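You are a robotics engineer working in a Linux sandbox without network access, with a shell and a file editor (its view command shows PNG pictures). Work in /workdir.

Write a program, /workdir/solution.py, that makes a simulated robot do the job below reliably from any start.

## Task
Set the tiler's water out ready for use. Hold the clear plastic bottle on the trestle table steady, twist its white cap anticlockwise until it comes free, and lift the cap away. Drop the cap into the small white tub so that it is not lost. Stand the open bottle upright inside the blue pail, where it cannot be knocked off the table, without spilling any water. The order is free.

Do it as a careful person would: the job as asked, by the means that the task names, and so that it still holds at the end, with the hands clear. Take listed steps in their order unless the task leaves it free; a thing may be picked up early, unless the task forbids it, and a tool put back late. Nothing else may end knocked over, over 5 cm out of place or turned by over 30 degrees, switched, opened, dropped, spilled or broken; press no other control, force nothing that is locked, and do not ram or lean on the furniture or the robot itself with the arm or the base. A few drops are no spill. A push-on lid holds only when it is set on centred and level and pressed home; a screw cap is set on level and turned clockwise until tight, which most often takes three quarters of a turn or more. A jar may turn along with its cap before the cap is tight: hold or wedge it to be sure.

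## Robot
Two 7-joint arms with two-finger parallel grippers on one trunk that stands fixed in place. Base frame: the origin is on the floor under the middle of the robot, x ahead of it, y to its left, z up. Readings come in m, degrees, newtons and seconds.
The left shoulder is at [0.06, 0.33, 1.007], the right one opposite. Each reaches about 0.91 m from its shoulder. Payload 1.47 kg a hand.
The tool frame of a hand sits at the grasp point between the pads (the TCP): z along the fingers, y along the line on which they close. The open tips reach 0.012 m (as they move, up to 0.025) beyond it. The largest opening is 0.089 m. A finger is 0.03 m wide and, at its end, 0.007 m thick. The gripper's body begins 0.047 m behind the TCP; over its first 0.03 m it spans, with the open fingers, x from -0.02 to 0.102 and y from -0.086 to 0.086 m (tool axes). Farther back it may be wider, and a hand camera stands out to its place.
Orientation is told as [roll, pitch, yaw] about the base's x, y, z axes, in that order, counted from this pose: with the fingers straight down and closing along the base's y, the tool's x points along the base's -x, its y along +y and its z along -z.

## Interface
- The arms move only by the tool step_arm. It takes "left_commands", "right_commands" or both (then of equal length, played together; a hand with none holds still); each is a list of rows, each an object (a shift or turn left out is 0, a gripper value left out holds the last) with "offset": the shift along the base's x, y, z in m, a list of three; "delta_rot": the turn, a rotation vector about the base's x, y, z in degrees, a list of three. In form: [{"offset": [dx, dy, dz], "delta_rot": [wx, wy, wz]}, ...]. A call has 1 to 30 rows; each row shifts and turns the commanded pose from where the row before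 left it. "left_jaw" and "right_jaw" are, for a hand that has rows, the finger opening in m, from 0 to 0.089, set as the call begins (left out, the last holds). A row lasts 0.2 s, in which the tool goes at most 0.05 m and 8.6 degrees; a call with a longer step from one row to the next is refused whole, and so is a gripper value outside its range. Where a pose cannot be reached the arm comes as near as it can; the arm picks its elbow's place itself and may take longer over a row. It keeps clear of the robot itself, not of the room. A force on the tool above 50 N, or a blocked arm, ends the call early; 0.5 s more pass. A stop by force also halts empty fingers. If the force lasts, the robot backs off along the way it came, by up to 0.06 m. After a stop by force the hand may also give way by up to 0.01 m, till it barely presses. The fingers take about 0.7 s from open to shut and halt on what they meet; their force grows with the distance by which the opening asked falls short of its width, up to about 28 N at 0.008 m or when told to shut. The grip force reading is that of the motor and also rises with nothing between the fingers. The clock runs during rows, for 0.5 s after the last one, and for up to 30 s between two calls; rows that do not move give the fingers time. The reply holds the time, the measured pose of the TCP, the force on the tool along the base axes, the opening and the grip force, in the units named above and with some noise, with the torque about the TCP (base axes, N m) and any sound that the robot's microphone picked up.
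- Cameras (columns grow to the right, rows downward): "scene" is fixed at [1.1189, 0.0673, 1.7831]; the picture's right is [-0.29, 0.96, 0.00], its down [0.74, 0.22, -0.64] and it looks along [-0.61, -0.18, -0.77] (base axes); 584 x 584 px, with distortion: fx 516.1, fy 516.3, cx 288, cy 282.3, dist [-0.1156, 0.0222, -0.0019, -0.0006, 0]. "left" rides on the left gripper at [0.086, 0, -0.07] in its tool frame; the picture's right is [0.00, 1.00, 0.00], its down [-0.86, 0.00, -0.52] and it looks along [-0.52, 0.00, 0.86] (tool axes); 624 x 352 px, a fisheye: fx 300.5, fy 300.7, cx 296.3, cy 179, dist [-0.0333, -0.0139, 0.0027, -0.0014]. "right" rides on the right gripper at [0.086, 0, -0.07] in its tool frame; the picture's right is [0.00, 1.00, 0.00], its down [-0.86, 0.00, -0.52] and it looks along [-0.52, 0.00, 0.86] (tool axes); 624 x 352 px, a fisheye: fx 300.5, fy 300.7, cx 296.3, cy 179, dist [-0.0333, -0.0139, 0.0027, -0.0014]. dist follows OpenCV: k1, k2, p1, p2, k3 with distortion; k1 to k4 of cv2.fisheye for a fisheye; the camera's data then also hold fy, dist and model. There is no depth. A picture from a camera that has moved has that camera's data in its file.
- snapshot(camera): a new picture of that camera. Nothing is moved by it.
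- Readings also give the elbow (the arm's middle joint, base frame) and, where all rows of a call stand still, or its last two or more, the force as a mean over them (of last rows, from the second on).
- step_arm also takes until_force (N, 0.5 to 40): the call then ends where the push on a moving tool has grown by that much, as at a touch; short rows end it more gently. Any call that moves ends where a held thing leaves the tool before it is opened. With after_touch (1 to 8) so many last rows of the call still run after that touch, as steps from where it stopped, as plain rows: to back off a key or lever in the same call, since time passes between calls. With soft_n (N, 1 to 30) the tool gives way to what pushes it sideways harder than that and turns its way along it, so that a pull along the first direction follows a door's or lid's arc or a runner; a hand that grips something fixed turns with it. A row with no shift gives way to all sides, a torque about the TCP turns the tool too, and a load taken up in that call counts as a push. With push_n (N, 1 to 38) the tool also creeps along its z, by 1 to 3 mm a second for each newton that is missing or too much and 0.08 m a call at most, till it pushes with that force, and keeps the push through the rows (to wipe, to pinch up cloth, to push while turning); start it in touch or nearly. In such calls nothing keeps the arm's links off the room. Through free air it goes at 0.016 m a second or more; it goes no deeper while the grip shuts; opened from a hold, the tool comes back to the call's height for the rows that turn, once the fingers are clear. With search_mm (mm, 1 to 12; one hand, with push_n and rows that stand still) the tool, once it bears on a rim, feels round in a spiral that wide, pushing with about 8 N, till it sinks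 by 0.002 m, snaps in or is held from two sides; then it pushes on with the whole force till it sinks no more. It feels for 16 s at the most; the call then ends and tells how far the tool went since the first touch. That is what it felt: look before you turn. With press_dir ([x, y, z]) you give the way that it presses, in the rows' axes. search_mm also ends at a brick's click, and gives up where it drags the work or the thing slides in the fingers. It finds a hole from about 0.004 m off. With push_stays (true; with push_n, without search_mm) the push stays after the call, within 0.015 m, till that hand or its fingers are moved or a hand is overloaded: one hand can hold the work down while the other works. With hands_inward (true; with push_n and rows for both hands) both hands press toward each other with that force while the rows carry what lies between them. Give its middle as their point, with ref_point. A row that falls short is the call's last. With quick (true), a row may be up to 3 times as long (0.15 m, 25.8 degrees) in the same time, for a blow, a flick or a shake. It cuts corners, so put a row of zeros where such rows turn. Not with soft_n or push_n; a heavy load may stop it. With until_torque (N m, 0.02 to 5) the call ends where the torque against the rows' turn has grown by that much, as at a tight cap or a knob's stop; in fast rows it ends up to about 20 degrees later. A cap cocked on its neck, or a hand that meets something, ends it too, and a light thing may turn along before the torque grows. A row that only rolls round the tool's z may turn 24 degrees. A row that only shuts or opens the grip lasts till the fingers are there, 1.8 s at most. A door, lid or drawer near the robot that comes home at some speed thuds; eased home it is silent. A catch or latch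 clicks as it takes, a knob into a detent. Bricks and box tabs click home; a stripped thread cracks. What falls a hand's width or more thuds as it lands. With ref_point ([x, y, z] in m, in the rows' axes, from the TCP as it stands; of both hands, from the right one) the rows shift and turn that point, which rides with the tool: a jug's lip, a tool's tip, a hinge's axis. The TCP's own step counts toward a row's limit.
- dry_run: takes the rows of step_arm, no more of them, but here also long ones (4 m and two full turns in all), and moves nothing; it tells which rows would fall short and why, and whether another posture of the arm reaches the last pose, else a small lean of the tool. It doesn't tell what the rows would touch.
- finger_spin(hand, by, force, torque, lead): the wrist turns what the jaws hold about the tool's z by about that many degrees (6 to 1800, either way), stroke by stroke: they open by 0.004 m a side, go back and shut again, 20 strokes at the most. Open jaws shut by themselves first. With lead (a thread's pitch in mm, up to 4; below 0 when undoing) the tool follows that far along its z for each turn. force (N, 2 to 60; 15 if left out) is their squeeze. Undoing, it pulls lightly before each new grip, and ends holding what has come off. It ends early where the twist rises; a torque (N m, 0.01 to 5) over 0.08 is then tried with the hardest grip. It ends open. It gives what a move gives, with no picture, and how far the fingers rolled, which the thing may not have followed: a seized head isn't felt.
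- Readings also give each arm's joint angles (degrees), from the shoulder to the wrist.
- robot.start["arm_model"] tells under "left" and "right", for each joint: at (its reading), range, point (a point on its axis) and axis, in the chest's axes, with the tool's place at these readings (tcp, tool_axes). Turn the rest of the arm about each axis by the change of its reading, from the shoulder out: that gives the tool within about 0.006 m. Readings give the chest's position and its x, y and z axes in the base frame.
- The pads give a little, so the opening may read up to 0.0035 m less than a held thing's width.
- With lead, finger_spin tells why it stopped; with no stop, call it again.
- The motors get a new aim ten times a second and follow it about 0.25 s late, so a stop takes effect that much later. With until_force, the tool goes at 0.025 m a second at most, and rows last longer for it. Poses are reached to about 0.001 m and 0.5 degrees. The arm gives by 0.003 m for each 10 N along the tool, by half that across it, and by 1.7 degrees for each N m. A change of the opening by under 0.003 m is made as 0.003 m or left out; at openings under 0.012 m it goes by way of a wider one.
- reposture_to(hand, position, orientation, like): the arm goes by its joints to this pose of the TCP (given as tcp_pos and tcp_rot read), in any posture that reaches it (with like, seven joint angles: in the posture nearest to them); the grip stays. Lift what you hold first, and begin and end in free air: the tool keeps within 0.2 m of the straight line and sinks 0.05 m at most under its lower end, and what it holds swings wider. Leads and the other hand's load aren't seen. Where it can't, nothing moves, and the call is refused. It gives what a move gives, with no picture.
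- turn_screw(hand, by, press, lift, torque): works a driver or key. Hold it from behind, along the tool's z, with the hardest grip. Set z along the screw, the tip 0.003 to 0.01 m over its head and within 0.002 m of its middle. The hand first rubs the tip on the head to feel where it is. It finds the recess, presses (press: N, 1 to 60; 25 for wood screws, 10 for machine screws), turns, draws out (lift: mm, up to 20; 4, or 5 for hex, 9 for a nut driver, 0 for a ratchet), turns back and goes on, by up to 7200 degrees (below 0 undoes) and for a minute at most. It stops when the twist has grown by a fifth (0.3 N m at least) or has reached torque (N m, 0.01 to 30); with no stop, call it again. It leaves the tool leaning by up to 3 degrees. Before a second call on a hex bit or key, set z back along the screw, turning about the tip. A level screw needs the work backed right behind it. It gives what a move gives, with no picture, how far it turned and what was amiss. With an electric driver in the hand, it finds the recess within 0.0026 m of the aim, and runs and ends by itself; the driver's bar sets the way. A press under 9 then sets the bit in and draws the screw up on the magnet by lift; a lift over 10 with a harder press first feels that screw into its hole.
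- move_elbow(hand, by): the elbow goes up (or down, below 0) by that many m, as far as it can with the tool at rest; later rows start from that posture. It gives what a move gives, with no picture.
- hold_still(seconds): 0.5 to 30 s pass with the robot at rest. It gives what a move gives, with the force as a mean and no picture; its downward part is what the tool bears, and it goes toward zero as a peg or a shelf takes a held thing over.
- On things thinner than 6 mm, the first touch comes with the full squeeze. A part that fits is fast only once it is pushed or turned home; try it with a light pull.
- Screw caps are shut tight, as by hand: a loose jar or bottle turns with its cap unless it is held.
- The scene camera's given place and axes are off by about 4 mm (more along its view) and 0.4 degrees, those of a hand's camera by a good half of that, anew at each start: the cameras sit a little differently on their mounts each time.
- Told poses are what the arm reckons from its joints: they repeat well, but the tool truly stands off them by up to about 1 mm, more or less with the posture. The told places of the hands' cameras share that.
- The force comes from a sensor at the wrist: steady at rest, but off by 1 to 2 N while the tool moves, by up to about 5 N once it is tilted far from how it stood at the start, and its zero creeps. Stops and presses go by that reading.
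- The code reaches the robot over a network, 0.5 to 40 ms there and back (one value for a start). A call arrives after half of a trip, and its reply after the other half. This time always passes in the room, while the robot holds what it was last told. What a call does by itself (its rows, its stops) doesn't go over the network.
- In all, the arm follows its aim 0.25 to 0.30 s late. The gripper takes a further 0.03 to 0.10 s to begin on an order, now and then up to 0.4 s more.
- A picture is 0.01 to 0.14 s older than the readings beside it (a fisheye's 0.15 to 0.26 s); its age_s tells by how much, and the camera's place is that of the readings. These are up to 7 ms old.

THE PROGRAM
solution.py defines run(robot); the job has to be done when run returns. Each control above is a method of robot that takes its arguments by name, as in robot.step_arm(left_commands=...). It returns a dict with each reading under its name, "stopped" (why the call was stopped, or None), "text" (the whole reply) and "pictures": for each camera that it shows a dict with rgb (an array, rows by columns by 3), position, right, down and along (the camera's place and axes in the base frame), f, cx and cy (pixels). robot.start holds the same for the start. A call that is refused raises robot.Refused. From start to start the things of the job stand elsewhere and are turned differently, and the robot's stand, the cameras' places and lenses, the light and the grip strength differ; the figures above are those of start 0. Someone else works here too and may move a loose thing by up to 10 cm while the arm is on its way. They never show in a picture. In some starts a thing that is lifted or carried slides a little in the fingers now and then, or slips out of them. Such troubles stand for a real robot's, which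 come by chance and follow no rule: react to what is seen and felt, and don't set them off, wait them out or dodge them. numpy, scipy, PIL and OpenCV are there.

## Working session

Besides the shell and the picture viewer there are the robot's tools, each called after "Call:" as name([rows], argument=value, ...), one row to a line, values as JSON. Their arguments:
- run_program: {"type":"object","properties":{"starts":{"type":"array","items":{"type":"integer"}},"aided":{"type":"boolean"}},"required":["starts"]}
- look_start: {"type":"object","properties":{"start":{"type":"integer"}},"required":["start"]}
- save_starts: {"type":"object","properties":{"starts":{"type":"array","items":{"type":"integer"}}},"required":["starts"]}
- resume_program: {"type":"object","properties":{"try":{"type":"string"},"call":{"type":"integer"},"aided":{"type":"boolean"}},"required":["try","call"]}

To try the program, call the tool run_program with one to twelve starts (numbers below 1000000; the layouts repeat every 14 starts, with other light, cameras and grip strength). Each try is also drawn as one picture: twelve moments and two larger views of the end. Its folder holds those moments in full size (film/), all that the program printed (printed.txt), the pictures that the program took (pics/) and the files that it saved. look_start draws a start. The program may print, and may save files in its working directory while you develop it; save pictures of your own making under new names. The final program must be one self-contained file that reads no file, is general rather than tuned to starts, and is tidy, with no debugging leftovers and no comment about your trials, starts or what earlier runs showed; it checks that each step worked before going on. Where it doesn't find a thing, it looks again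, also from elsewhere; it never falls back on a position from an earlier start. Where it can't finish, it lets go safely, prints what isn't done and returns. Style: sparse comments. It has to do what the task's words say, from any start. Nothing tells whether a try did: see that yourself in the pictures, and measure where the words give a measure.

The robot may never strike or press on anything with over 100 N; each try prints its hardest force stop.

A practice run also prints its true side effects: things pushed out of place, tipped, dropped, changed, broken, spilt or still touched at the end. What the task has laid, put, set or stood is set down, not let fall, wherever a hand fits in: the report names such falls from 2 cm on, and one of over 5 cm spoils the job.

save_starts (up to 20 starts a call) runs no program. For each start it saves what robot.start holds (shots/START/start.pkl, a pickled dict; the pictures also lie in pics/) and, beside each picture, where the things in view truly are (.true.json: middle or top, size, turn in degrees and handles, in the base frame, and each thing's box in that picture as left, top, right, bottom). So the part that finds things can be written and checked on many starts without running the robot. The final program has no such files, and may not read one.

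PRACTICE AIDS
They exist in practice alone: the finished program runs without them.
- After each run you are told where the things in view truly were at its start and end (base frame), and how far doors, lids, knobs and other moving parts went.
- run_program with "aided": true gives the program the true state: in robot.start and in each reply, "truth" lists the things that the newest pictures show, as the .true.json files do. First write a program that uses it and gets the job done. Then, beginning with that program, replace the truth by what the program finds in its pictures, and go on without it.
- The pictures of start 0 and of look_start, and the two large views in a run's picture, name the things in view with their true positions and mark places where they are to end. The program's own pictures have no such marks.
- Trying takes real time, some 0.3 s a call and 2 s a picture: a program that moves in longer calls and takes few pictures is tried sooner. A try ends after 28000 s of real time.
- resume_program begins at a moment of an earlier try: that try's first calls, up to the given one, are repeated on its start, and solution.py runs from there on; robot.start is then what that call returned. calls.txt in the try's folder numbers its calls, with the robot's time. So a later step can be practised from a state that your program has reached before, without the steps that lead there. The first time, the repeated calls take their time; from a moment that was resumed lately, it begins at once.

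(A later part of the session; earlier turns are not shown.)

```bash
cd /workdir; ls; ls dev runs; cat dev/vis.py; cat dev/lib.py; cat dev/e5.py
```

```text
dev
pics
runs
shots
solution.py
start0
dev:
common.py
data.py
e1.py
e2.py
e3.py
e4.py
e5.py
e6.py
e7.py
e8.py
kin.py
lib.py
mos.py
t1.py
vis.py

runs:
002_start0
003_start0
004_start0
005_start3
006_start0
006_start1
006_start2
006_start3
006_start4
006_start5
007_start3
008_start3
009_start3
010_start0
010_start11
010_start13
010_start3
010_start8
010_start9
011_start11
import cv2
import numpy as np

TABLE_Z = 0.725


def project(pic, points):
    """Pixels of base-frame points, and which of them the picture shows."""
    rel = points - pic["position"]
    x, y, z = (rel @ np.asarray(pic[k]) for k in ("right", "down", "along"))
    k = pic["dist"]
    if pic["model"] == "fisheye":
        r = np.hypot(x, y) + 1e-9
        t = np.arctan2(r, z)
        s = t * np.polyval([k[3], k[2], k[1], k[0], 1], t * t) / r
        u, v, ahead = x * s, y * s, t < 1.05
    else:
        x, y = x / np.maximum(z, 1e-3), y / np.maximum(z, 1e-3)
        r2 = x * x + y * y
        s = np.polyval([k[4], k[1], k[0], 1], r2)
        u = x * s + 2 * k[2] * x * y + k[3] * (r2 + 2 * x * x)
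        v = y * s + 2 * k[3] * x * y + k[2] * (r2 + 2 * y * y)
        ahead = r2 < 1.2
    u, v = pic["f"] * u + pic["cx"], pic["fy"] * v + pic["cy"]
    rows, cols = pic["rgb"].shape[:2]
    return u, v, ahead & (u > 1) & (u < cols - 2) & (v > 1) & (v < rows - 2)


class Grid:
    """A level patch of the base frame, on which pictures are laid out as seen from above."""

    def __init__(self, centre, half, cell):
        self.cell = cell
        axes = [c + cell * np.arange(-round(h / cell), round(h / cell) + 1)
                for c, h in zip(centre, np.broadcast_to(half, 2))]
        self.xy = np.stack(np.meshgrid(*axes, indexing="ij"), -1)

    def view(self, pic, z):
        """Logarithmic colours of the picture on the plane at height z, and where they are valid."""
        u, v, shown = project(pic, np.dstack([self.xy, np.full(self.xy.shape[:2], z)]))
        colour = np.log(cv2.GaussianBlur(pic["rgb"].astype(np.float32), (0, 0), 0.6) + 12)
        u, v = np.where(shown, u, 0).astype(np.float32), np.where(shown, v, 0).astype(np.float32)
        return cv2.remap(colour, u, v, cv2.INTER_LINEAR), shown

    def kernel(self, inner, outer):
        n = int(outer / self.cell) + 2
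        x, y = np.mgrid[-n:n + 1, -n:n + 1] * self.cell
        r = np.hypot(x, y)
        weight = np.clip(np.minimum(r - inner, outer - r) / self.cell + 1, 0, 1)
        return weight / weight.sum(), np.arctan2(y, x)

    def mean(self, values, inner, outer):
        """Mean of the values in a ring about each cell."""
        return cv2.filter2D(values.astype(np.float32), -1, self.kernel(inner, outer)[0],
                            borderType=cv2.BORDER_CONSTANT)

    def circle(self, view, radius):
        """For each cell, the share of a circle about it that runs along edges (0 to 1)."""
        colour, shown = view
        colour = cv2.GaussianBlur(colour, (0, 0), 0.8)
        gx, gy = np.gradient(colour, axis=(0, 1))
        energy = (gx * gx + gy * gy).sum(-1)
        scale = cv2.erode(shown.astype(np.uint8), np.ones((7, 7))) / (energy + 0.003)
        weight, angle = self.kernel(radius, radius)
        terms = ((gx * gx - gy * gy, np.cos(2 * angle)), (2 * gx * gy, np.sin(2 * angle)))
        return sum(cv2.filter2D((t.sum(-1) * scale).astype(np.float32), -1, weight * c,
                                borderType=cv2.BORDER_CONSTANT) for t, c in terms)


BOTTLE_R, LABEL_EDGES, LABEL_GREEN = 0.0445, (0.114, 0.141, 0.175, 0.182), 0.128
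CAP_R, CAP_H, CAP_TOP = 0.016, 0.013, TABLE_Z + 0.316
TUB_R, TUB_RIM = 0.0665, TABLE_Z + 0.076
PAIL_R, PAIL_RIM = 0.0835, TABLE_Z + 0.130


def ramp(values, low, high):
    return np.clip((values - low) / (high - low), 0, 1)


def bottle_score(grid, pic, foot=TABLE_Z):
    edges = np.mean([grid.circle(grid.view(pic, foot + h), BOTTLE_R) for h in LABEL_EDGES], axis=0)
    colour, shown = grid.view(pic, foot + LABEL_GREEN)
    green = ramp(colour[..., 1] - colour[..., [0, 2]].max(-1), 0.04, 0.16) * shown
    return edges * ramp(grid.mean(green, BOTTLE_R, BOTTLE_R), 0.05, 0.3)


def pail_score(grid, pic):
    colour, shown = view = grid.view(pic, PAIL_RIM)
    blue = ramp(colour[..., 2] - colour[..., 0], 0.1, 0.35) * shown
    return grid.circle(view, PAIL_R) * ramp(grid.mean(blue, 0.8 * PAIL_R, 0.95 * PAIL_R), 0.2, 0.65)


def pale(view):
    colour, shown = view
    return ramp(np.ptp(colour, axis=-1), 0.45, 0.3) * ramp(colour.mean(-1), 3.7, 4.1) * shown


def tub_score(grid, pic):
    view = grid.view(pic, TUB_RIM)
    return grid.circle(view, TUB_R) * ramp(grid.mean(pale(view), 0.75 * TUB_R, 0.95 * TUB_R), 0.2, 0.6)


def cap_score(grid, pic, top=CAP_TOP):
    view = grid.view(pic, top)
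    return grid.circle(view, CAP_R) * ramp(grid.mean(pale(view), 0, 0.85 * CAP_R), 0.2, 0.6)


def peak(grid, score):
    """Place and height of the score's highest point."""
    top = np.unravel_index(np.argmax(score), score.shape)
    close = np.linalg.norm(grid.xy - grid.xy[top], axis=-1) < 3.5 * grid.cell
    weight = np.maximum(score - 0.85 * score[top], 0) * close + 1e-9 * close
    return np.tensordot(weight, grid.xy, 2) / weight.sum(), float(score[top])
import numpy as np, cv2
from scipy.spatial.transform import Rotation as Rot
R0=np.diag([-1.,1,-1])
def to_R(rpy): return Rot.from_euler('xyz',rpy,degrees=True).as_matrix()@R0
def to_rpy(R): return Rot.from_matrix(R@R0).as_euler('xyz',degrees=True).tolist()
def side(yaw,dip):
    y,d=np.radians([yaw,dip])
    z=np.array([np.cos(y)*np.cos(d),np.sin(y)*np.cos(d),-np.sin(d)])
    x=np.array([np.cos(y)*np.sin(d),np.sin(y)*np.sin(d),np.cos(d)])
    return np.c_[x,np.cross(z,x),z]
def down(yaw): return to_R([0,0,yaw])
class B:
    def __init__(s,robot):
        s.r=robot; s.show=['left','right']; s.last=robot.start; s.truth={}; s.note(robot.start,'start')
    def note(s,r,tag=''):
        s.last=r
        for t in r.get('truth',[]) or []: s.truth[t['name']]=t
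        o=f"[{tag}] t={r.get('time')} stop={r.get('stopped')}"
        for h in s.show:
            if h+'_tcp_pos' in r: o+=f"\n    {h[0]} {r[h+'_tcp_pos']} {r[h+'_tcp_rot']} F{r[h+'_contact_force']} T{r[h+'_torque']} w{r[h+'_width']} g{r[h+'_grip_force']} q{r[h+'_joint angles']}"
        print(o); return r
    def pos(s,h): return np.array(s.last[h+'_tcp_pos'])
    def rot(s,h): return to_R(s.last[h+'_tcp_rot'])
    def move(s,h,P=None,R=None,step=0.03,turn=6,jaw=None,tag='move',**kw):
        d=np.zeros(3) if P is None else np.array(P)-s.pos(h)
        w=np.zeros(3) if R is None else Rot.from_matrix(R@s.rot(h).T).as_rotvec(degrees=True)
        n=max(1,int(np.ceil(max(np.linalg.norm(d)/step,np.linalg.norm(w)/turn))))
        rows=[{'offset':(d/n).tolist(),'delta_rot':(w/n).tolist()}]*n
        if jaw is not None: kw[h+'_jaw']=jaw
        while rows:
            r=s.note(s.r.step_arm(**{h+'_commands':rows[:30]},**kw),tag); rows=rows[30:]
            if r['stopped']: break
        return r
    def grip(s,h,w,n=5):
        return s.note(s.r.step_arm(**{h+'_commands':[{'offset':[0,0,0]}]*n,h+'_jaw':w}),f'grip {w}')
    def tr(s,cam='scene'):
        r=s.r.snapshot(camera=cam)
        for t in r.get('truth',[]) or []:
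            s.truth[t['name']]=t
            if t['name'] in('lid','water bottle'): print('    TRUE',t['name'],t['centre'],t['yaw'],t['tilt'])
        return r
import json
LOG=[]
def look(b,tag,*cams):
    for cam in cams:
        r=b.r.snapshot(camera=cam)
        for t in r.get('truth',[]) or []:
            o=b.truth.get(t['name'])
            if o and t['name'] in ('water bottle','batch tub','mixing pail') and tag[:2]!='pl' and np.linalg.norm(np.subtract(o['centre'],t['centre']))>0.008: print('MOVED',tag,t['name'],o['centre'],t['centre'])
            b.truth[t['name']]=t
        LOG.append(dict(tag=tag,cam=cam,pos=r['pictures'][cam]['position'].tolist(),truth=dict(b.truth),seen=[t['name'] for t in r['truth']]))
        json.dump(LOG,open('log.json','w'))
def T(b,n): return np.array(b.truth[n]['centre'])
def set_down(b,depth,base):
    b.move('left',b.pos('left')-[0,0,depth],step=0.004,until_force=5,tag='touch')
    for i in range(6):
        if b.last['left_contact_force'][2]-base>-0.5: break
        b.move('left',b.pos('left')-[0,0,0.001],tag='press')
def run(robot):
    b=B(robot); b.show=['left','right']
    tub=T(b,'batch tub')
    b.move('right',[0.42,-0.33,1.12],down(0),step=0.04)
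    look(b,'survey','right','left','scene')
    c=T(b,'lid')
    yaw=np.degrees(np.arctan2(c[1]-0.33,c[0]-0.06)); u=np.array([np.cos(np.radians(yaw)),np.sin(np.radians(yaw)),0])
    P=c-0.14*u; P[2]=1.11
    b.note(robot.reposture_to(hand='left',position=P.tolist(),orientation=to_rpy(side(yaw,20)),like=[-yaw,-15,0,150,0,-30,0]),'rep')
    b.show=['left']
    look(b,'far','left')
    for i in range(3):
        c=T(b,'lid'); P=c-0.09*u; P[2]=1.0
        b.move('left',P,side(yaw,8)); look(b,'near','left')
        if np.linalg.norm(c-T(b,'lid'))<0.005: break
    c=T(b,'lid'); P=c-0.004*u; P[2]=0.985
    b.move('left',P,side(yaw,8),step=0.015); look(b,'astride','left')
    base=b.last['left_contact_force'][2]
    P[2]=0.91
    b.move('left',P,side(yaw,8),step=0.005,until_force=8)
    b.grip('left',0.07,4); look(b,'pl_gripped','scene','right')
    edge={0:.52,1:.52,2:.565,3:.52,4:.57,5:.52,6:.57,7:.52,8:.52,9:.475,10:.52,11:.52,12:.52,13:.475}
    c=T(b,'lid')
    lever=b.truth.get('breaker lever')
    tub=T(b,'batch tub'); pail=T(b,'mixing pail')
    ex=min(tub[0]-0.085,pail[0]-0.08,c[0]-0.085)
    X,Y=np.meshgrid(np.arange(ex+0.06,0.75,0.005),np.arange(-0.4,0.2,0.005))
    cost=np.hypot(X-c[0],Y-c[1])+20*np.maximum(0,np.hypot(X-0.06,Y+0.33)-0.615)+30*np.maximum(0,0.13-np.hypot(X-tub[0],Y-tub[1]))
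    k=np.argmin(cost); d=np.array([X.flat[k]-c[0],Y.flat[k]-c[1],0]); print('shift',d)
    if np.linalg.norm(d)>0.005:
        b.move('left',b.pos('left')+[0,0,0.008],step=0.004,tag='lift')
        b.move('left',b.pos('left')+d,step=0.015,tag='shift')
        set_down(b,0.014,base)
    look(b,'pl_set','scene')
    c=T(b,'lid'); b.show=['right','left']
    ry=np.degrees(np.arctan2(c[1]+0.33,c[0]-0.06))
    b.move('right',c+[0,0,0.058],down(ry-25),step=0.035,tag='overcap'); look(b,'cap0','right')
    b.move('right',c+[0,0,0.058],down(ry-115),step=0.035,turn=8,tag='overcap'); look(b,'cap1','right')
    b.move('right',c+[0,0,0.0135],step=0.008,jaw=0.055,tag='oncap'); look(b,'cap2','right')
    r=b.note(robot.finger_spin(hand='right',by=-900,force=25,torque=1.0,lead=-3),'spin'); print(r['fingers rolled'],r['strokes'])
    b.move('right',b.pos('right')+[0,0,0.025],step=0.005,until_force=8,tag='liftcap'); look(b,'off','right')
    b.show=['right']
    tub=T(b,'batch tub'); ty=np.degrees(np.arctan2(tub[1]+0.33,tub[0]-0.06))
    P=tub.copy(); P[2]=b.pos('right')[2]; P[:2]=b.pos('right')[:2]+(tub[:2]-b.pos('right')[:2])*0.7
    b.move('right',P,down(-10),tag='totub')
    for i in range(3):
        tub=T(b,'batch tub')
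        b.move('right',[tub[0],tub[1],0.87],down(-30),tag='overtub'); look(b,'tub','right','scene')
        if np.linalg.norm(tub-T(b,'batch tub'))<0.005: break
    b.move('right',[tub[0],tub[1],0.785],step=0.01,until_force=8,tag='intub')
    b.grip('right',0.05,3)
    b.move('right',[tub[0],tub[1],0.87],tag='out'); look(b,'dropped','right')
    b.move('right',[0.45,-0.3,1.0],down(0),tag='away'); look(b,'away','right','scene')
    b.show=['left']
    b.move('left',b.pos('left')+[0,0,0.15],step=0.015,tag='liftbottle')
    for i in range(3):
        pail=T(b,'mixing pail'); py=np.degrees(np.arctan2(pail[1]-0.33,pail[0]-0.06))
        py=min(py,-15); u=np.array([np.cos(np.radians(py)),np.sin(np.radians(py)),0])
        P=pail-0.006*u; P[2]=b.pos('left')[2]
        b.move('left',P,side(py,8),step=0.015,turn=3,tag='carry'); look(b,'pl_over','right','scene','left')
        if np.linalg.norm(pail-T(b,'mixing pail'))<0.005: break
        print('MOVED pail at carry',pail,T(b,'mixing pail'))
    b.move('left',b.pos('left')-[0,0,0.12],step=0.012,tag='lower')
    set_down(b,0.04,base)
    b.grip('left',0.089,4)
    b.move('left',b.pos('left')-0.003*u+[0,0,0.075],step=0.008,tag='up')
    b.move('left',b.pos('left')-0.1*u+[0,0,0.03],step=0.02,tag='back')
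    look(b,'pl_end','left','right','scene')
```

```bash
cd /workdir; cat dev/common.py dev/data.py dev/kin.py dev/t1.py dev/mos.py; ls runs/006_start0 runs/006_start0/pics | head -80
```

```text
import pickle, json, numpy as np, cv2
def load(i):
    s=pickle.load(open(f'/workdir/shots/{i}/start.pkl','rb'))
    th={}
    for c in ['scene','left','right']:
        t=json.load(open(f'/workdir/shots/{i}/pics/000_{c}.true.json'))
        for x in t['things']: th.setdefault(x['name'],x)
    return s,th
def project(p,P):
    P=np.asarray(P,float)-p['position']
    x,y,z=P@p['right'],P@p['down'],P@p['along']
    d=p['dist']
    if p['model']=='fisheye':
        r=np.hypot(x,y)+1e-12; t=np.arctan2(r,z); t2=t*t
        s=t*(1+t2*(d[0]+t2*(d[1]+t2*(d[2]+t2*d[3]))))/r
        u,v=x*s,y*s
    else:
        x=x/z;y=y/z;r2=x*x+y*y;k=1+r2*(d[0]+r2*(d[1]+r2*d[4]))
        u=x*k+2*d[2]*x*y+d[3]*(r2+2*x*x); v=y*k+d[2]*(r2+2*y*y)+2*d[3]*x*y
    return np.stack([p['f']*u+p['cx'],p['fy']*v+p['cy']],-1)
def loadpic(path):
    p=json.load(open(path[:-4]+'.json'))
    for k in ['position','right','down','along','dist']: p[k]=np.array(p[k])
    p['rgb']=cv2.imread(path)[:,:,::-1].copy()
    return p
def plane_view(p,c,half=0.07,z0=0.70,z1=1.07,res=0.0005):
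    c=np.array([c[0],c[1],0.]); d=c-p['position']; d[2]=0; d/=np.linalg.norm(d); s=np.array([d[1],-d[0],0])
    a=np.arange(-half,half,res); z=np.arange(z1,z0,-res)
    P=c+a[None,:,None]*s+z[:,None,None]*np.array([0,0,1.])
    uv=project(p,P).astype(np.float32)
    return cv2.remap(p['rgb'],uv[...,0],uv[...,1],cv2.INTER_CUBIC)
import json,glob,os
from common import *
def run_items(d):
    log=json.load(open(d+'/log.json')); out=[]
    fs=sorted(f for f in glob.glob(d+'/pics/*.png') if not os.path.basename(f).startswith('000'))
    assert len(fs)==len(log),(d,len(fs),len(log))
    for f,l in zip(fs,log): out.append((f,l))
    return out
import numpy as np
from scipy.spatial.transform import Rotation as Rot
from scipy.optimize import least_squares
def fk(m,q,chest=np.array([0,0,1.007])):
    R=np.eye(3); t=np.zeros(3); pts=[]
    for a,p,q0,qi in zip(m['axis'],m['point'],m['at'],q):
        a=np.array(a);a=a/np.linalg.norm(a);p=np.array(p)
        pts.append(R@p+t+chest)
        Ri=Rot.from_rotvec(a*np.radians(qi-q0)).as_matrix()
        t=R@(p-Ri@p)+t; R=R@Ri
    return R@np.array(m['tcp'])+t+chest, R@np.array(m['tool_axes']).T, pts
def ik(m,P,R,q0,w=0.0005):
    lo,hi=np.array(m['range']).T
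    def f(q):
        p,r,_=fk(m,q)
        return np.r_[(p-P)*10,Rot.from_matrix(r@R.T).as_rotvec(),w*np.radians(q-q0)]
    s=least_squares(f,np.clip(q0,lo+1,hi-1),bounds=(lo,hi))
    return s.x,np.linalg.norm(s.fun[:6])
def side(yaw,dip):
    y,d=np.radians([yaw,dip])
    z=np.array([np.cos(y)*np.cos(d),np.sin(y)*np.cos(d),-np.sin(d)])
    x=np.array([np.cos(y)*np.sin(d),np.sin(y)*np.sin(d),np.cos(d)])
    return np.c_[x,np.cross(z,x),z]
from data import *; from vis import *
import time,sys
np.set_printoptions(precision=1,suppress=True,linewidth=200)
F={'water bottle':bottle_score,'mixing pail':pail_score,'batch tub':tub_score}
g=Grid((0.65,-0.05),(0.3,0.65),0.002)
res={}
for i in range(40):
    s,th=load(i); line=f'{i:2d}'
    for n,f in F.items():
        c=np.array(th[n]['centre'][:2]); far=np.linalg.norm(g.xy-c,axis=-1)>0.03
        line+=' |'
        for cam in ['scene','left','right']:
            t=time.time(); sc=f(g,s['pictures'][cam]); p,v=peak(g,np.where(far,0,sc)); o=sc[far].max(); dt=time.time()-t
            line+=f' {v:.2f}/{o:.2f}({np.linalg.norm(p-c)*1000:2.0f})'
    print(line)
print(dt)
import sys,cv2,glob,numpy as np
out,cols=sys.argv[1],int(sys.argv[2]); fs=sys.argv[3:]
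ims=[cv2.imread(f) for f in fs]
H=max(i.shape[0] for i in ims);W=max(i.shape[1] for i in ims)
o=[]
for f,i in zip(fs,ims):
    c=np.zeros((H,W,3),np.uint8);c[:i.shape[0],:i.shape[1]]=i;cv2.putText(c,f.split('/')[-1] if 'start' not in f else f.split('/')[-3][-12:]+'/'+f.split('/')[-1],(5,15),0,0.5,(0,255,255),1);o.append(c)
while len(o)%cols:o.append(o[0]*0)
cv2.imwrite(out,np.vstack([np.hstack(o[i:i+cols]) for i in range(0,len(o),cols)]))
runs/006_start0:
calls.txt
film
film.png
log.json
pics
printed.txt
solution.py

runs/006_start0/pics:
000_left.json
000_left.png
000_right.json
000_right.png
000_scene.json
000_scene.png
002_right.json
002_right.png
003_left.json
003_left.png
004_scene.json
004_scene.png
006_left.json
006_left.png
008_left.json
008_left.png
011_left.json
011_left.png
015_scene.json
015_scene.png
016_right.json
016_right.png
022_scene.json
022_scene.png
024_right.json
024_right.png
027_right.json
027_right.png
029_right.json
029_right.png
033_right.json
033_right.png
037_right.json
037_right.png
038_scene.json
038_scene.png
043_right.json
043_right.png
045_right.json
045_right.png
046_scene.json
046_scene.png
050_right.json
050_right.png
051_scene.json
051_scene.png
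052_left.json
052_left.png
062_left.json
062_left.png
063_right.json
063_right.png
064_scene.json
064_scene.png
```

```bash
cd /workdir; cat runs/006_start0/printed.txt | cut -c1-200 | head -120; P=runs/006_start0/pics; python3 dev/mos.py /tmp/m.png 3 $P/002_right.png $P/003_left.png $P/006_left.png $P/008_left.png $P/011_left.png $P/016_right.png $P/024_right.png $P/029_right.png $P/033_right.png $P/037_right.png $P/043_right.png $P/045_right.png $P/050_right.png $P/052_left.png $P/062_left.png
```

```text
[start] t=0.0 stop=None
    l [0.355, 0.1651, 1.1891] [0.0, 0.0, 0.0] F[0.0, 0.0, 0.0] T[0.0, 0.0, 0.0] w0.0888 g0.1 q[72.8, -26.9, -29.0, 101.3, -13.0, 102.3, -136.4]
    r [0.3594, -0.1567, 1.2623] [0.1, 0.0, -0.1] F[0.0, 0.0, 0.0] T[0.0, 0.0, 0.0] w0.0888 g0.0 q[62.5, -14.9, -23.9, 80.1, -6.4, 113.3, -143.1]
[move] t=1.8 stop=None
    l [0.355, 0.1652, 1.1891] [0.0, 0.0, 0.0] F[0.0, 0.1, 0.0] T[-0.01, 0.01, 0.0] w0.0888 g0.1 q[72.8, -26.9, -29.0, 101.3, -13.0, 102.3, -136.4]
    r [0.4193, -0.3298, 1.1193] [0.2, 0.1, -0.1] F[0.1, 0.3, 0.1] T[-0.02, 0.01, 0.02] w0.0888 g0.2 q[54.0, -30.9, -38.5, 112.8, -18.4, 92.2, -161.0]
[rep] t=5.2 stop=None
    l [0.4873, 0.0559, 1.11] [-0.3, 69.9, 147.0] F[0.2, 0.3, -0.1] T[-0.03, 0.01, -0.04] w0.0888 g0.0 q[33.9, -20.6, -0.7, 153.5, 1.5, -22.8, -1.5]
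    r [0.4193, -0.3296, 1.1198] [0.1, 0.0, -0.1] F[-0.3, -0.1, 0.2] T[0.01, -0.04, 0.01] w0.0888 g0.1 q[54.0, -30.9, -38.3, 112.8, -18.5, 92.2, -160.8]
[move] t=6.7 stop=None
    l [0.529, 0.0278, 1.0] [0.4, 82.0, 147.5] F[-0.4, 0.2, 0.5] T[0.02, 0.05, 0.02] w0.0888 g0.1 q[34.5, 17.8, -2.0, 147.2, -0.5, -67.0, 0.8]
[move] t=8.5 stop=None
    l [0.6023, -0.0178, 0.9846] [0.2, 82.1, 147.8] F[0.0, 0.2, 0.1] T[0.0, 0.01, -0.01] w0.0888 g0.1 q[34.2, 30.2, -1.5, 128.5, 0.3, -60.8, 0.7]
[move] t=12.0 stop=None
    l [0.6016, -0.0171, 0.9098] [0.4, 82.1, 147.5] F[0.0, 0.0, 0.0] T[0.01, 0.02, 0.0] w0.0888 g0.0 q[33.4, 43.0, -1.1, 124.4, -0.5, -69.5, 0.9]
[grip 0.07] t=13.6 stop=None
    l [0.6012, -0.0173, 0.9109] [1.0, 82.4, 148.0] F[-1.0, -0.1, 2.6] T[-0.1, -0.07, 0.02] w0.0785 g23.2 q[33.4, 43.0, -1.1, 124.4, -0.5, -69.9, 1.0]
shift [-0.014 -0.004  0.   ]
[lift] t=14.7 stop=None
    l [0.6016, -0.0171, 0.9158] [0.4, 81.9, 147.5] F[-0.2, 0.2, -6.2] T[0.03, 0.06, -0.01] w0.0785 g22.9 q[33.4, 41.7, -1.1, 125.0, -0.4, -68.6, 0.9]
[shift] t=15.5 stop=None
    l [0.5882, -0.0215, 0.9177] [0.4, 82.0, 147.5] F[0.1, 0.2, -6.6] T[0.02, 0.02, 0.01] w0.0785 g22.8 q[34.7, 40.7, -0.5, 127.0, 1.4, -69.8, 0.1]
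[touch] t=16.9 stop=stopped in row 4 (left hand): the force on the tool changed by as much as was asked; the commanded pose now lies on the row's line, as far along as the tool got
    l [0.5878, -0.022, 0.9108] [0.4, 82.3, 147.5] F[0.4, -0.1, -3.9] T[-0.06, -0.08, -0.02] w0.0785 g22.9 q[34.6, 42.1, -0.4, 126.4, 1.4, -70.8, 0.0]
[press] t=17.7 stop=None
    l [0.5877, -0.0215, 0.9108] [1.2, 82.4, 148.2] F[-0.2, 0.0, -1.9] T[-0.07, -0.04, -0.03] w0.0785 g22.8 q[34.5, 42.2, -0.4, 126.4, 1.3, -71.0, 0.2]
[press] t=18.4 stop=None
    l [0.5876, -0.0217, 0.9108] [0.6, 82.4, 147.7] F[-0.6, 0.3, 0.4] T[-0.07, -0.06, -0.04] w0.0785 g22.7 q[34.6, 42.2, -0.4, 126.4, 1.4, -71.0, 0.1]
[overcap] t=21.6 stop=None
    r [0.5949, -0.0263, 1.0929] [0.0, 0.0, 4.6] F[-0.1, 0.1, 0.4] T[0.0, -0.03, 0.01] w0.0888 g0.0 q[47.1, 38.4, -37.0, 47.1, 22.2, 99.8, -164.1]
    l [0.5875, -0.0216, 0.9108] [0.7, 82.4, 147.7] F[-1.1, 0.0, 3.0] T[-0.09, -0.09, 0.02] w0.0785 g23.1 q[34.6, 42.2, -0.4, 126.4, 1.4, -71.0, 0.1]
[overcap] t=24.6 stop=None
    r [0.595, -0.0262, 1.0926] [0.0, 0.0, -85.8] F[-0.1, -0.1, 0.1] T[0.01, -0.01, 0.01] w0.0888 g0.0 q[51.3, 41.1, -48.4, 46.6, 30.1, 101.5, -76.6]
    l [0.5874, -0.0216, 0.9107] [0.7, 82.4, 147.7] F[-1.2, 0.2, 3.1] T[-0.07, -0.11, 0.02] w0.0785 g22.9 q[34.6, 42.2, -0.4, 126.4, 1.4, -71.1, 0.1]
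[oncap] t=26.3 stop=None
    r [0.5948, -0.027, 1.0482] [0.0, 0.1, -85.2] F[-0.1, 0.0, 0.4] T[0.0, -0.02, 0.01] w0.0547 g0.0 q[58.9, 38.7, -51.9, 61.3, 29.6, 92.0, -79.6]
    l [0.5874, -0.0216, 0.9107] [0.6, 82.4, 147.7] F[-1.3, 0.4, 3.3] T[-0.07, -0.07, 0.0] w0.0785 g22.9 q[34.6, 42.3, -0.4, 126.4, 1.4, -71.1, 0.1]
[spin] t=58.7 stop=it has come off its thread and is still held
    r [0.5937, -0.0259, 1.0584] [0.6, 0.0, -5.2] F[0.0, 0.0, 0.1] T[0.0, 0.0, 0.01] w0.0324 g27.8 q[32.7, 30.2, -5.1, 61.0, 3.1, 88.6, -146.7]
    l [0.5866, -0.0216, 0.9105] [-0.7, 82.1, 146.1] F[-0.1, 0.0, -6.0] T[0.05, 0.06, 0.02] w0.0763 g17.8 q[34.6, 42.0, -0.4, 126.7, 1.2, -70.8, 0.0]
-440.0 3
[liftcap] t=60.2 stop=None
    r [0.5939, -0.0263, 1.0823] [0.6, 0.0, -5.2] F[0.2, -0.1, 0.1] T[0.01, 0.02, 0.0] w0.0324 g28.3 q[32.1, 32.2, -4.8, 53.7, 3.1, 93.8, -146.5]
    l [0.5867, -0.0216, 0.9105] [-0.7, 82.1, 146.2] F[0.0, 0.1, -6.3] T[0.04, 0.05, 0.01] w0.0763 g17.4 q[34.6, 42.0, -0.4, 126.7, 1.1, -70.8, 0.0]
[totub] t=63.0 stop=None
    r [0.6042, -0.3275, 1.0837] [0.1, -0.1, -9.9] F[0.2, 0.0, 0.2] T[0.01, 0.03, 0.01] w0.0324 g27.4 q[10.3, 13.9, -12.1, 80.8, 3.0, 85.5, -171.8]
[overtub] t=65.3 stop=None
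    r [0.609, -0.4573, 0.8704] [0.1, 0.1, -29.9] F[0.2, 0.0, 0.0] T[0.02, 0.03, 0.02] w0.0324 g28.0 q[3.4, 24.6, -18.9, 102.2, 9.7, 54.8, -169.6]
[intub] t=69.3 stop=None
    r [0.6085, -0.457, 0.785] [0.1, 0.2, -29.8] F[0.2, 0.1, 0.3] T[-0.02, 0.02, 0.01] w0.0324 g28.0 q[2.8, 32.8, -17.7, 105.3, 13.8, 44.1, -172.4]
[grip 0.05] t=70.6 stop=None
    r [0.6087, -0.457, 0.7849] [0.1, 0.2, -29.8] F[0.2, 0.2, 0.4] T[-0.04, 0.02, 0.01] w0.0504 g0.1 q[2.8, 32.8, -17.7, 105.3, 13.8, 44.1, -172.4]
[out] t=71.8 stop=None
    r [0.6085, -0.4569, 0.87] [0.1, 0.2, -29.8] F[0.5, 0.0, -0.3] T[-0.01, 0.06, 0.01] w0.0504 g0.1 q[3.4, 24.5, -18.8, 102.4, 9.6, 54.8, -169.6]
[away] t=74.2 stop=None
    r [0.4502, -0.3002, 1.0003] [-0.3, -0.1, -0.3] F[0.1, 0.1, 0.2] T[0.01, 0.01, 0.02] w0.0504 g0.1 q[15.0, -16.5, -9.5, 128.2, -3.2, 68.1, -172.6]
[liftbottle] t=77.0 stop=None
    l [0.5864, -0.0219, 1.0597] [-0.7, 82.1, 146.1] F[-0.1, 0.1, -6.6] T[0.02, 0.02, 0.02] w0.0763 g18.1 q[34.2, 16.9, 0.2, 132.1, 1.6, -51.1, -1.0]
[carry] t=81.3 stop=None
    l [0.5945, 0.2544, 1.0599] [-0.9, 82.0, 164.2] F[0.1, 0.1, -6.3] T[0.02, 0.06, 0.02] w0.0763 g17.2 q[13.4, 4.2, -13.6, 150.3, -17.9, -57.7, 8.5]
[lower] t=84.1 stop=None
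    l [0.5943, 0.2542, 0.9399] [-0.8, 82.0, 164.4] F[-0.1, 0.1, -6.1] T[0.02, 0.07, 0.01] w0.0763 g17.2 q[14.5, 30.4, -13.7, 146.7, -13.1, -79.9, 7.5]
[touch] t=86.5 stop=stopped in row 10 (left hand): the force on the tool changed by as much as was asked; the commanded pose now lies on the row's line, as far along as the tool got
    l [0.5944, 0.2541, 0.9144] [-0.8, 82.1, 164.3] F[0.2, -0.1, -3.5] T[0.0, -0.02, -0.01] w0.0763 g17.6 q[14.0, 36.2, -12.7, 144.6, -12.1, -83.7, 7.2]
[press] t=87.2 stop=None
    l [0.5944, 0.254, 0.9144] [-0.9, 82.1, 164.2] F[-0.6, 0.0, -1.8] T[0.02, 0.05, 0.01] w0.0763 g18.2 q[14.0, 36.2, -12.7, 144.6, -12.1, -83.7, 7.2]
[press] t=88.0 stop=None
    l [0.5941, 0.254, 0.9144] [-1.2, 82.2, 163.9] F[-1.3, -0.1, 1.7] T[0.02, 0.0, 0.01] w0.0763 g18.5 q[14.0, 36.3, -12.7, 144.5, -12.0, -83.8, 7.2]
[grip 0.089] t=90.3 stop=None
    l [0.5938, 0.2538, 0.9144] [-1.1, 82.1, 164.0] F[0.0, 0.3, 0.2] T[0.0, 0.03, -0.01] w0.0888 g0.0 q[14.0, 36.2, -12.6, 144.6, -12.0, -83.8, 7.1]
[up] t=92.9 stop=None
    l [0.5906, 0.2552, 0.9874] [-1.2, 82.1, 164.0] F[-0.1, 0.1, 0.2] T[0.0, 0.01, 0.01] w0.0888 g0.1 q[14.5, 19.4, -14.2, 150.0, -15.0, -72.5, 7.3]
[back] t=94.6 stop=None
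    l [0.4942, 0.2807, 1.0172] [-1.2, 82.1, 163.9] F[-0.5, 0.5, 0.1] T[-0.02, -0.01, -0.02] w0.0888 g0.0 q[11.5, 0.4, -17.7, 169.6, -21.9, -72.8, 3.7]
```

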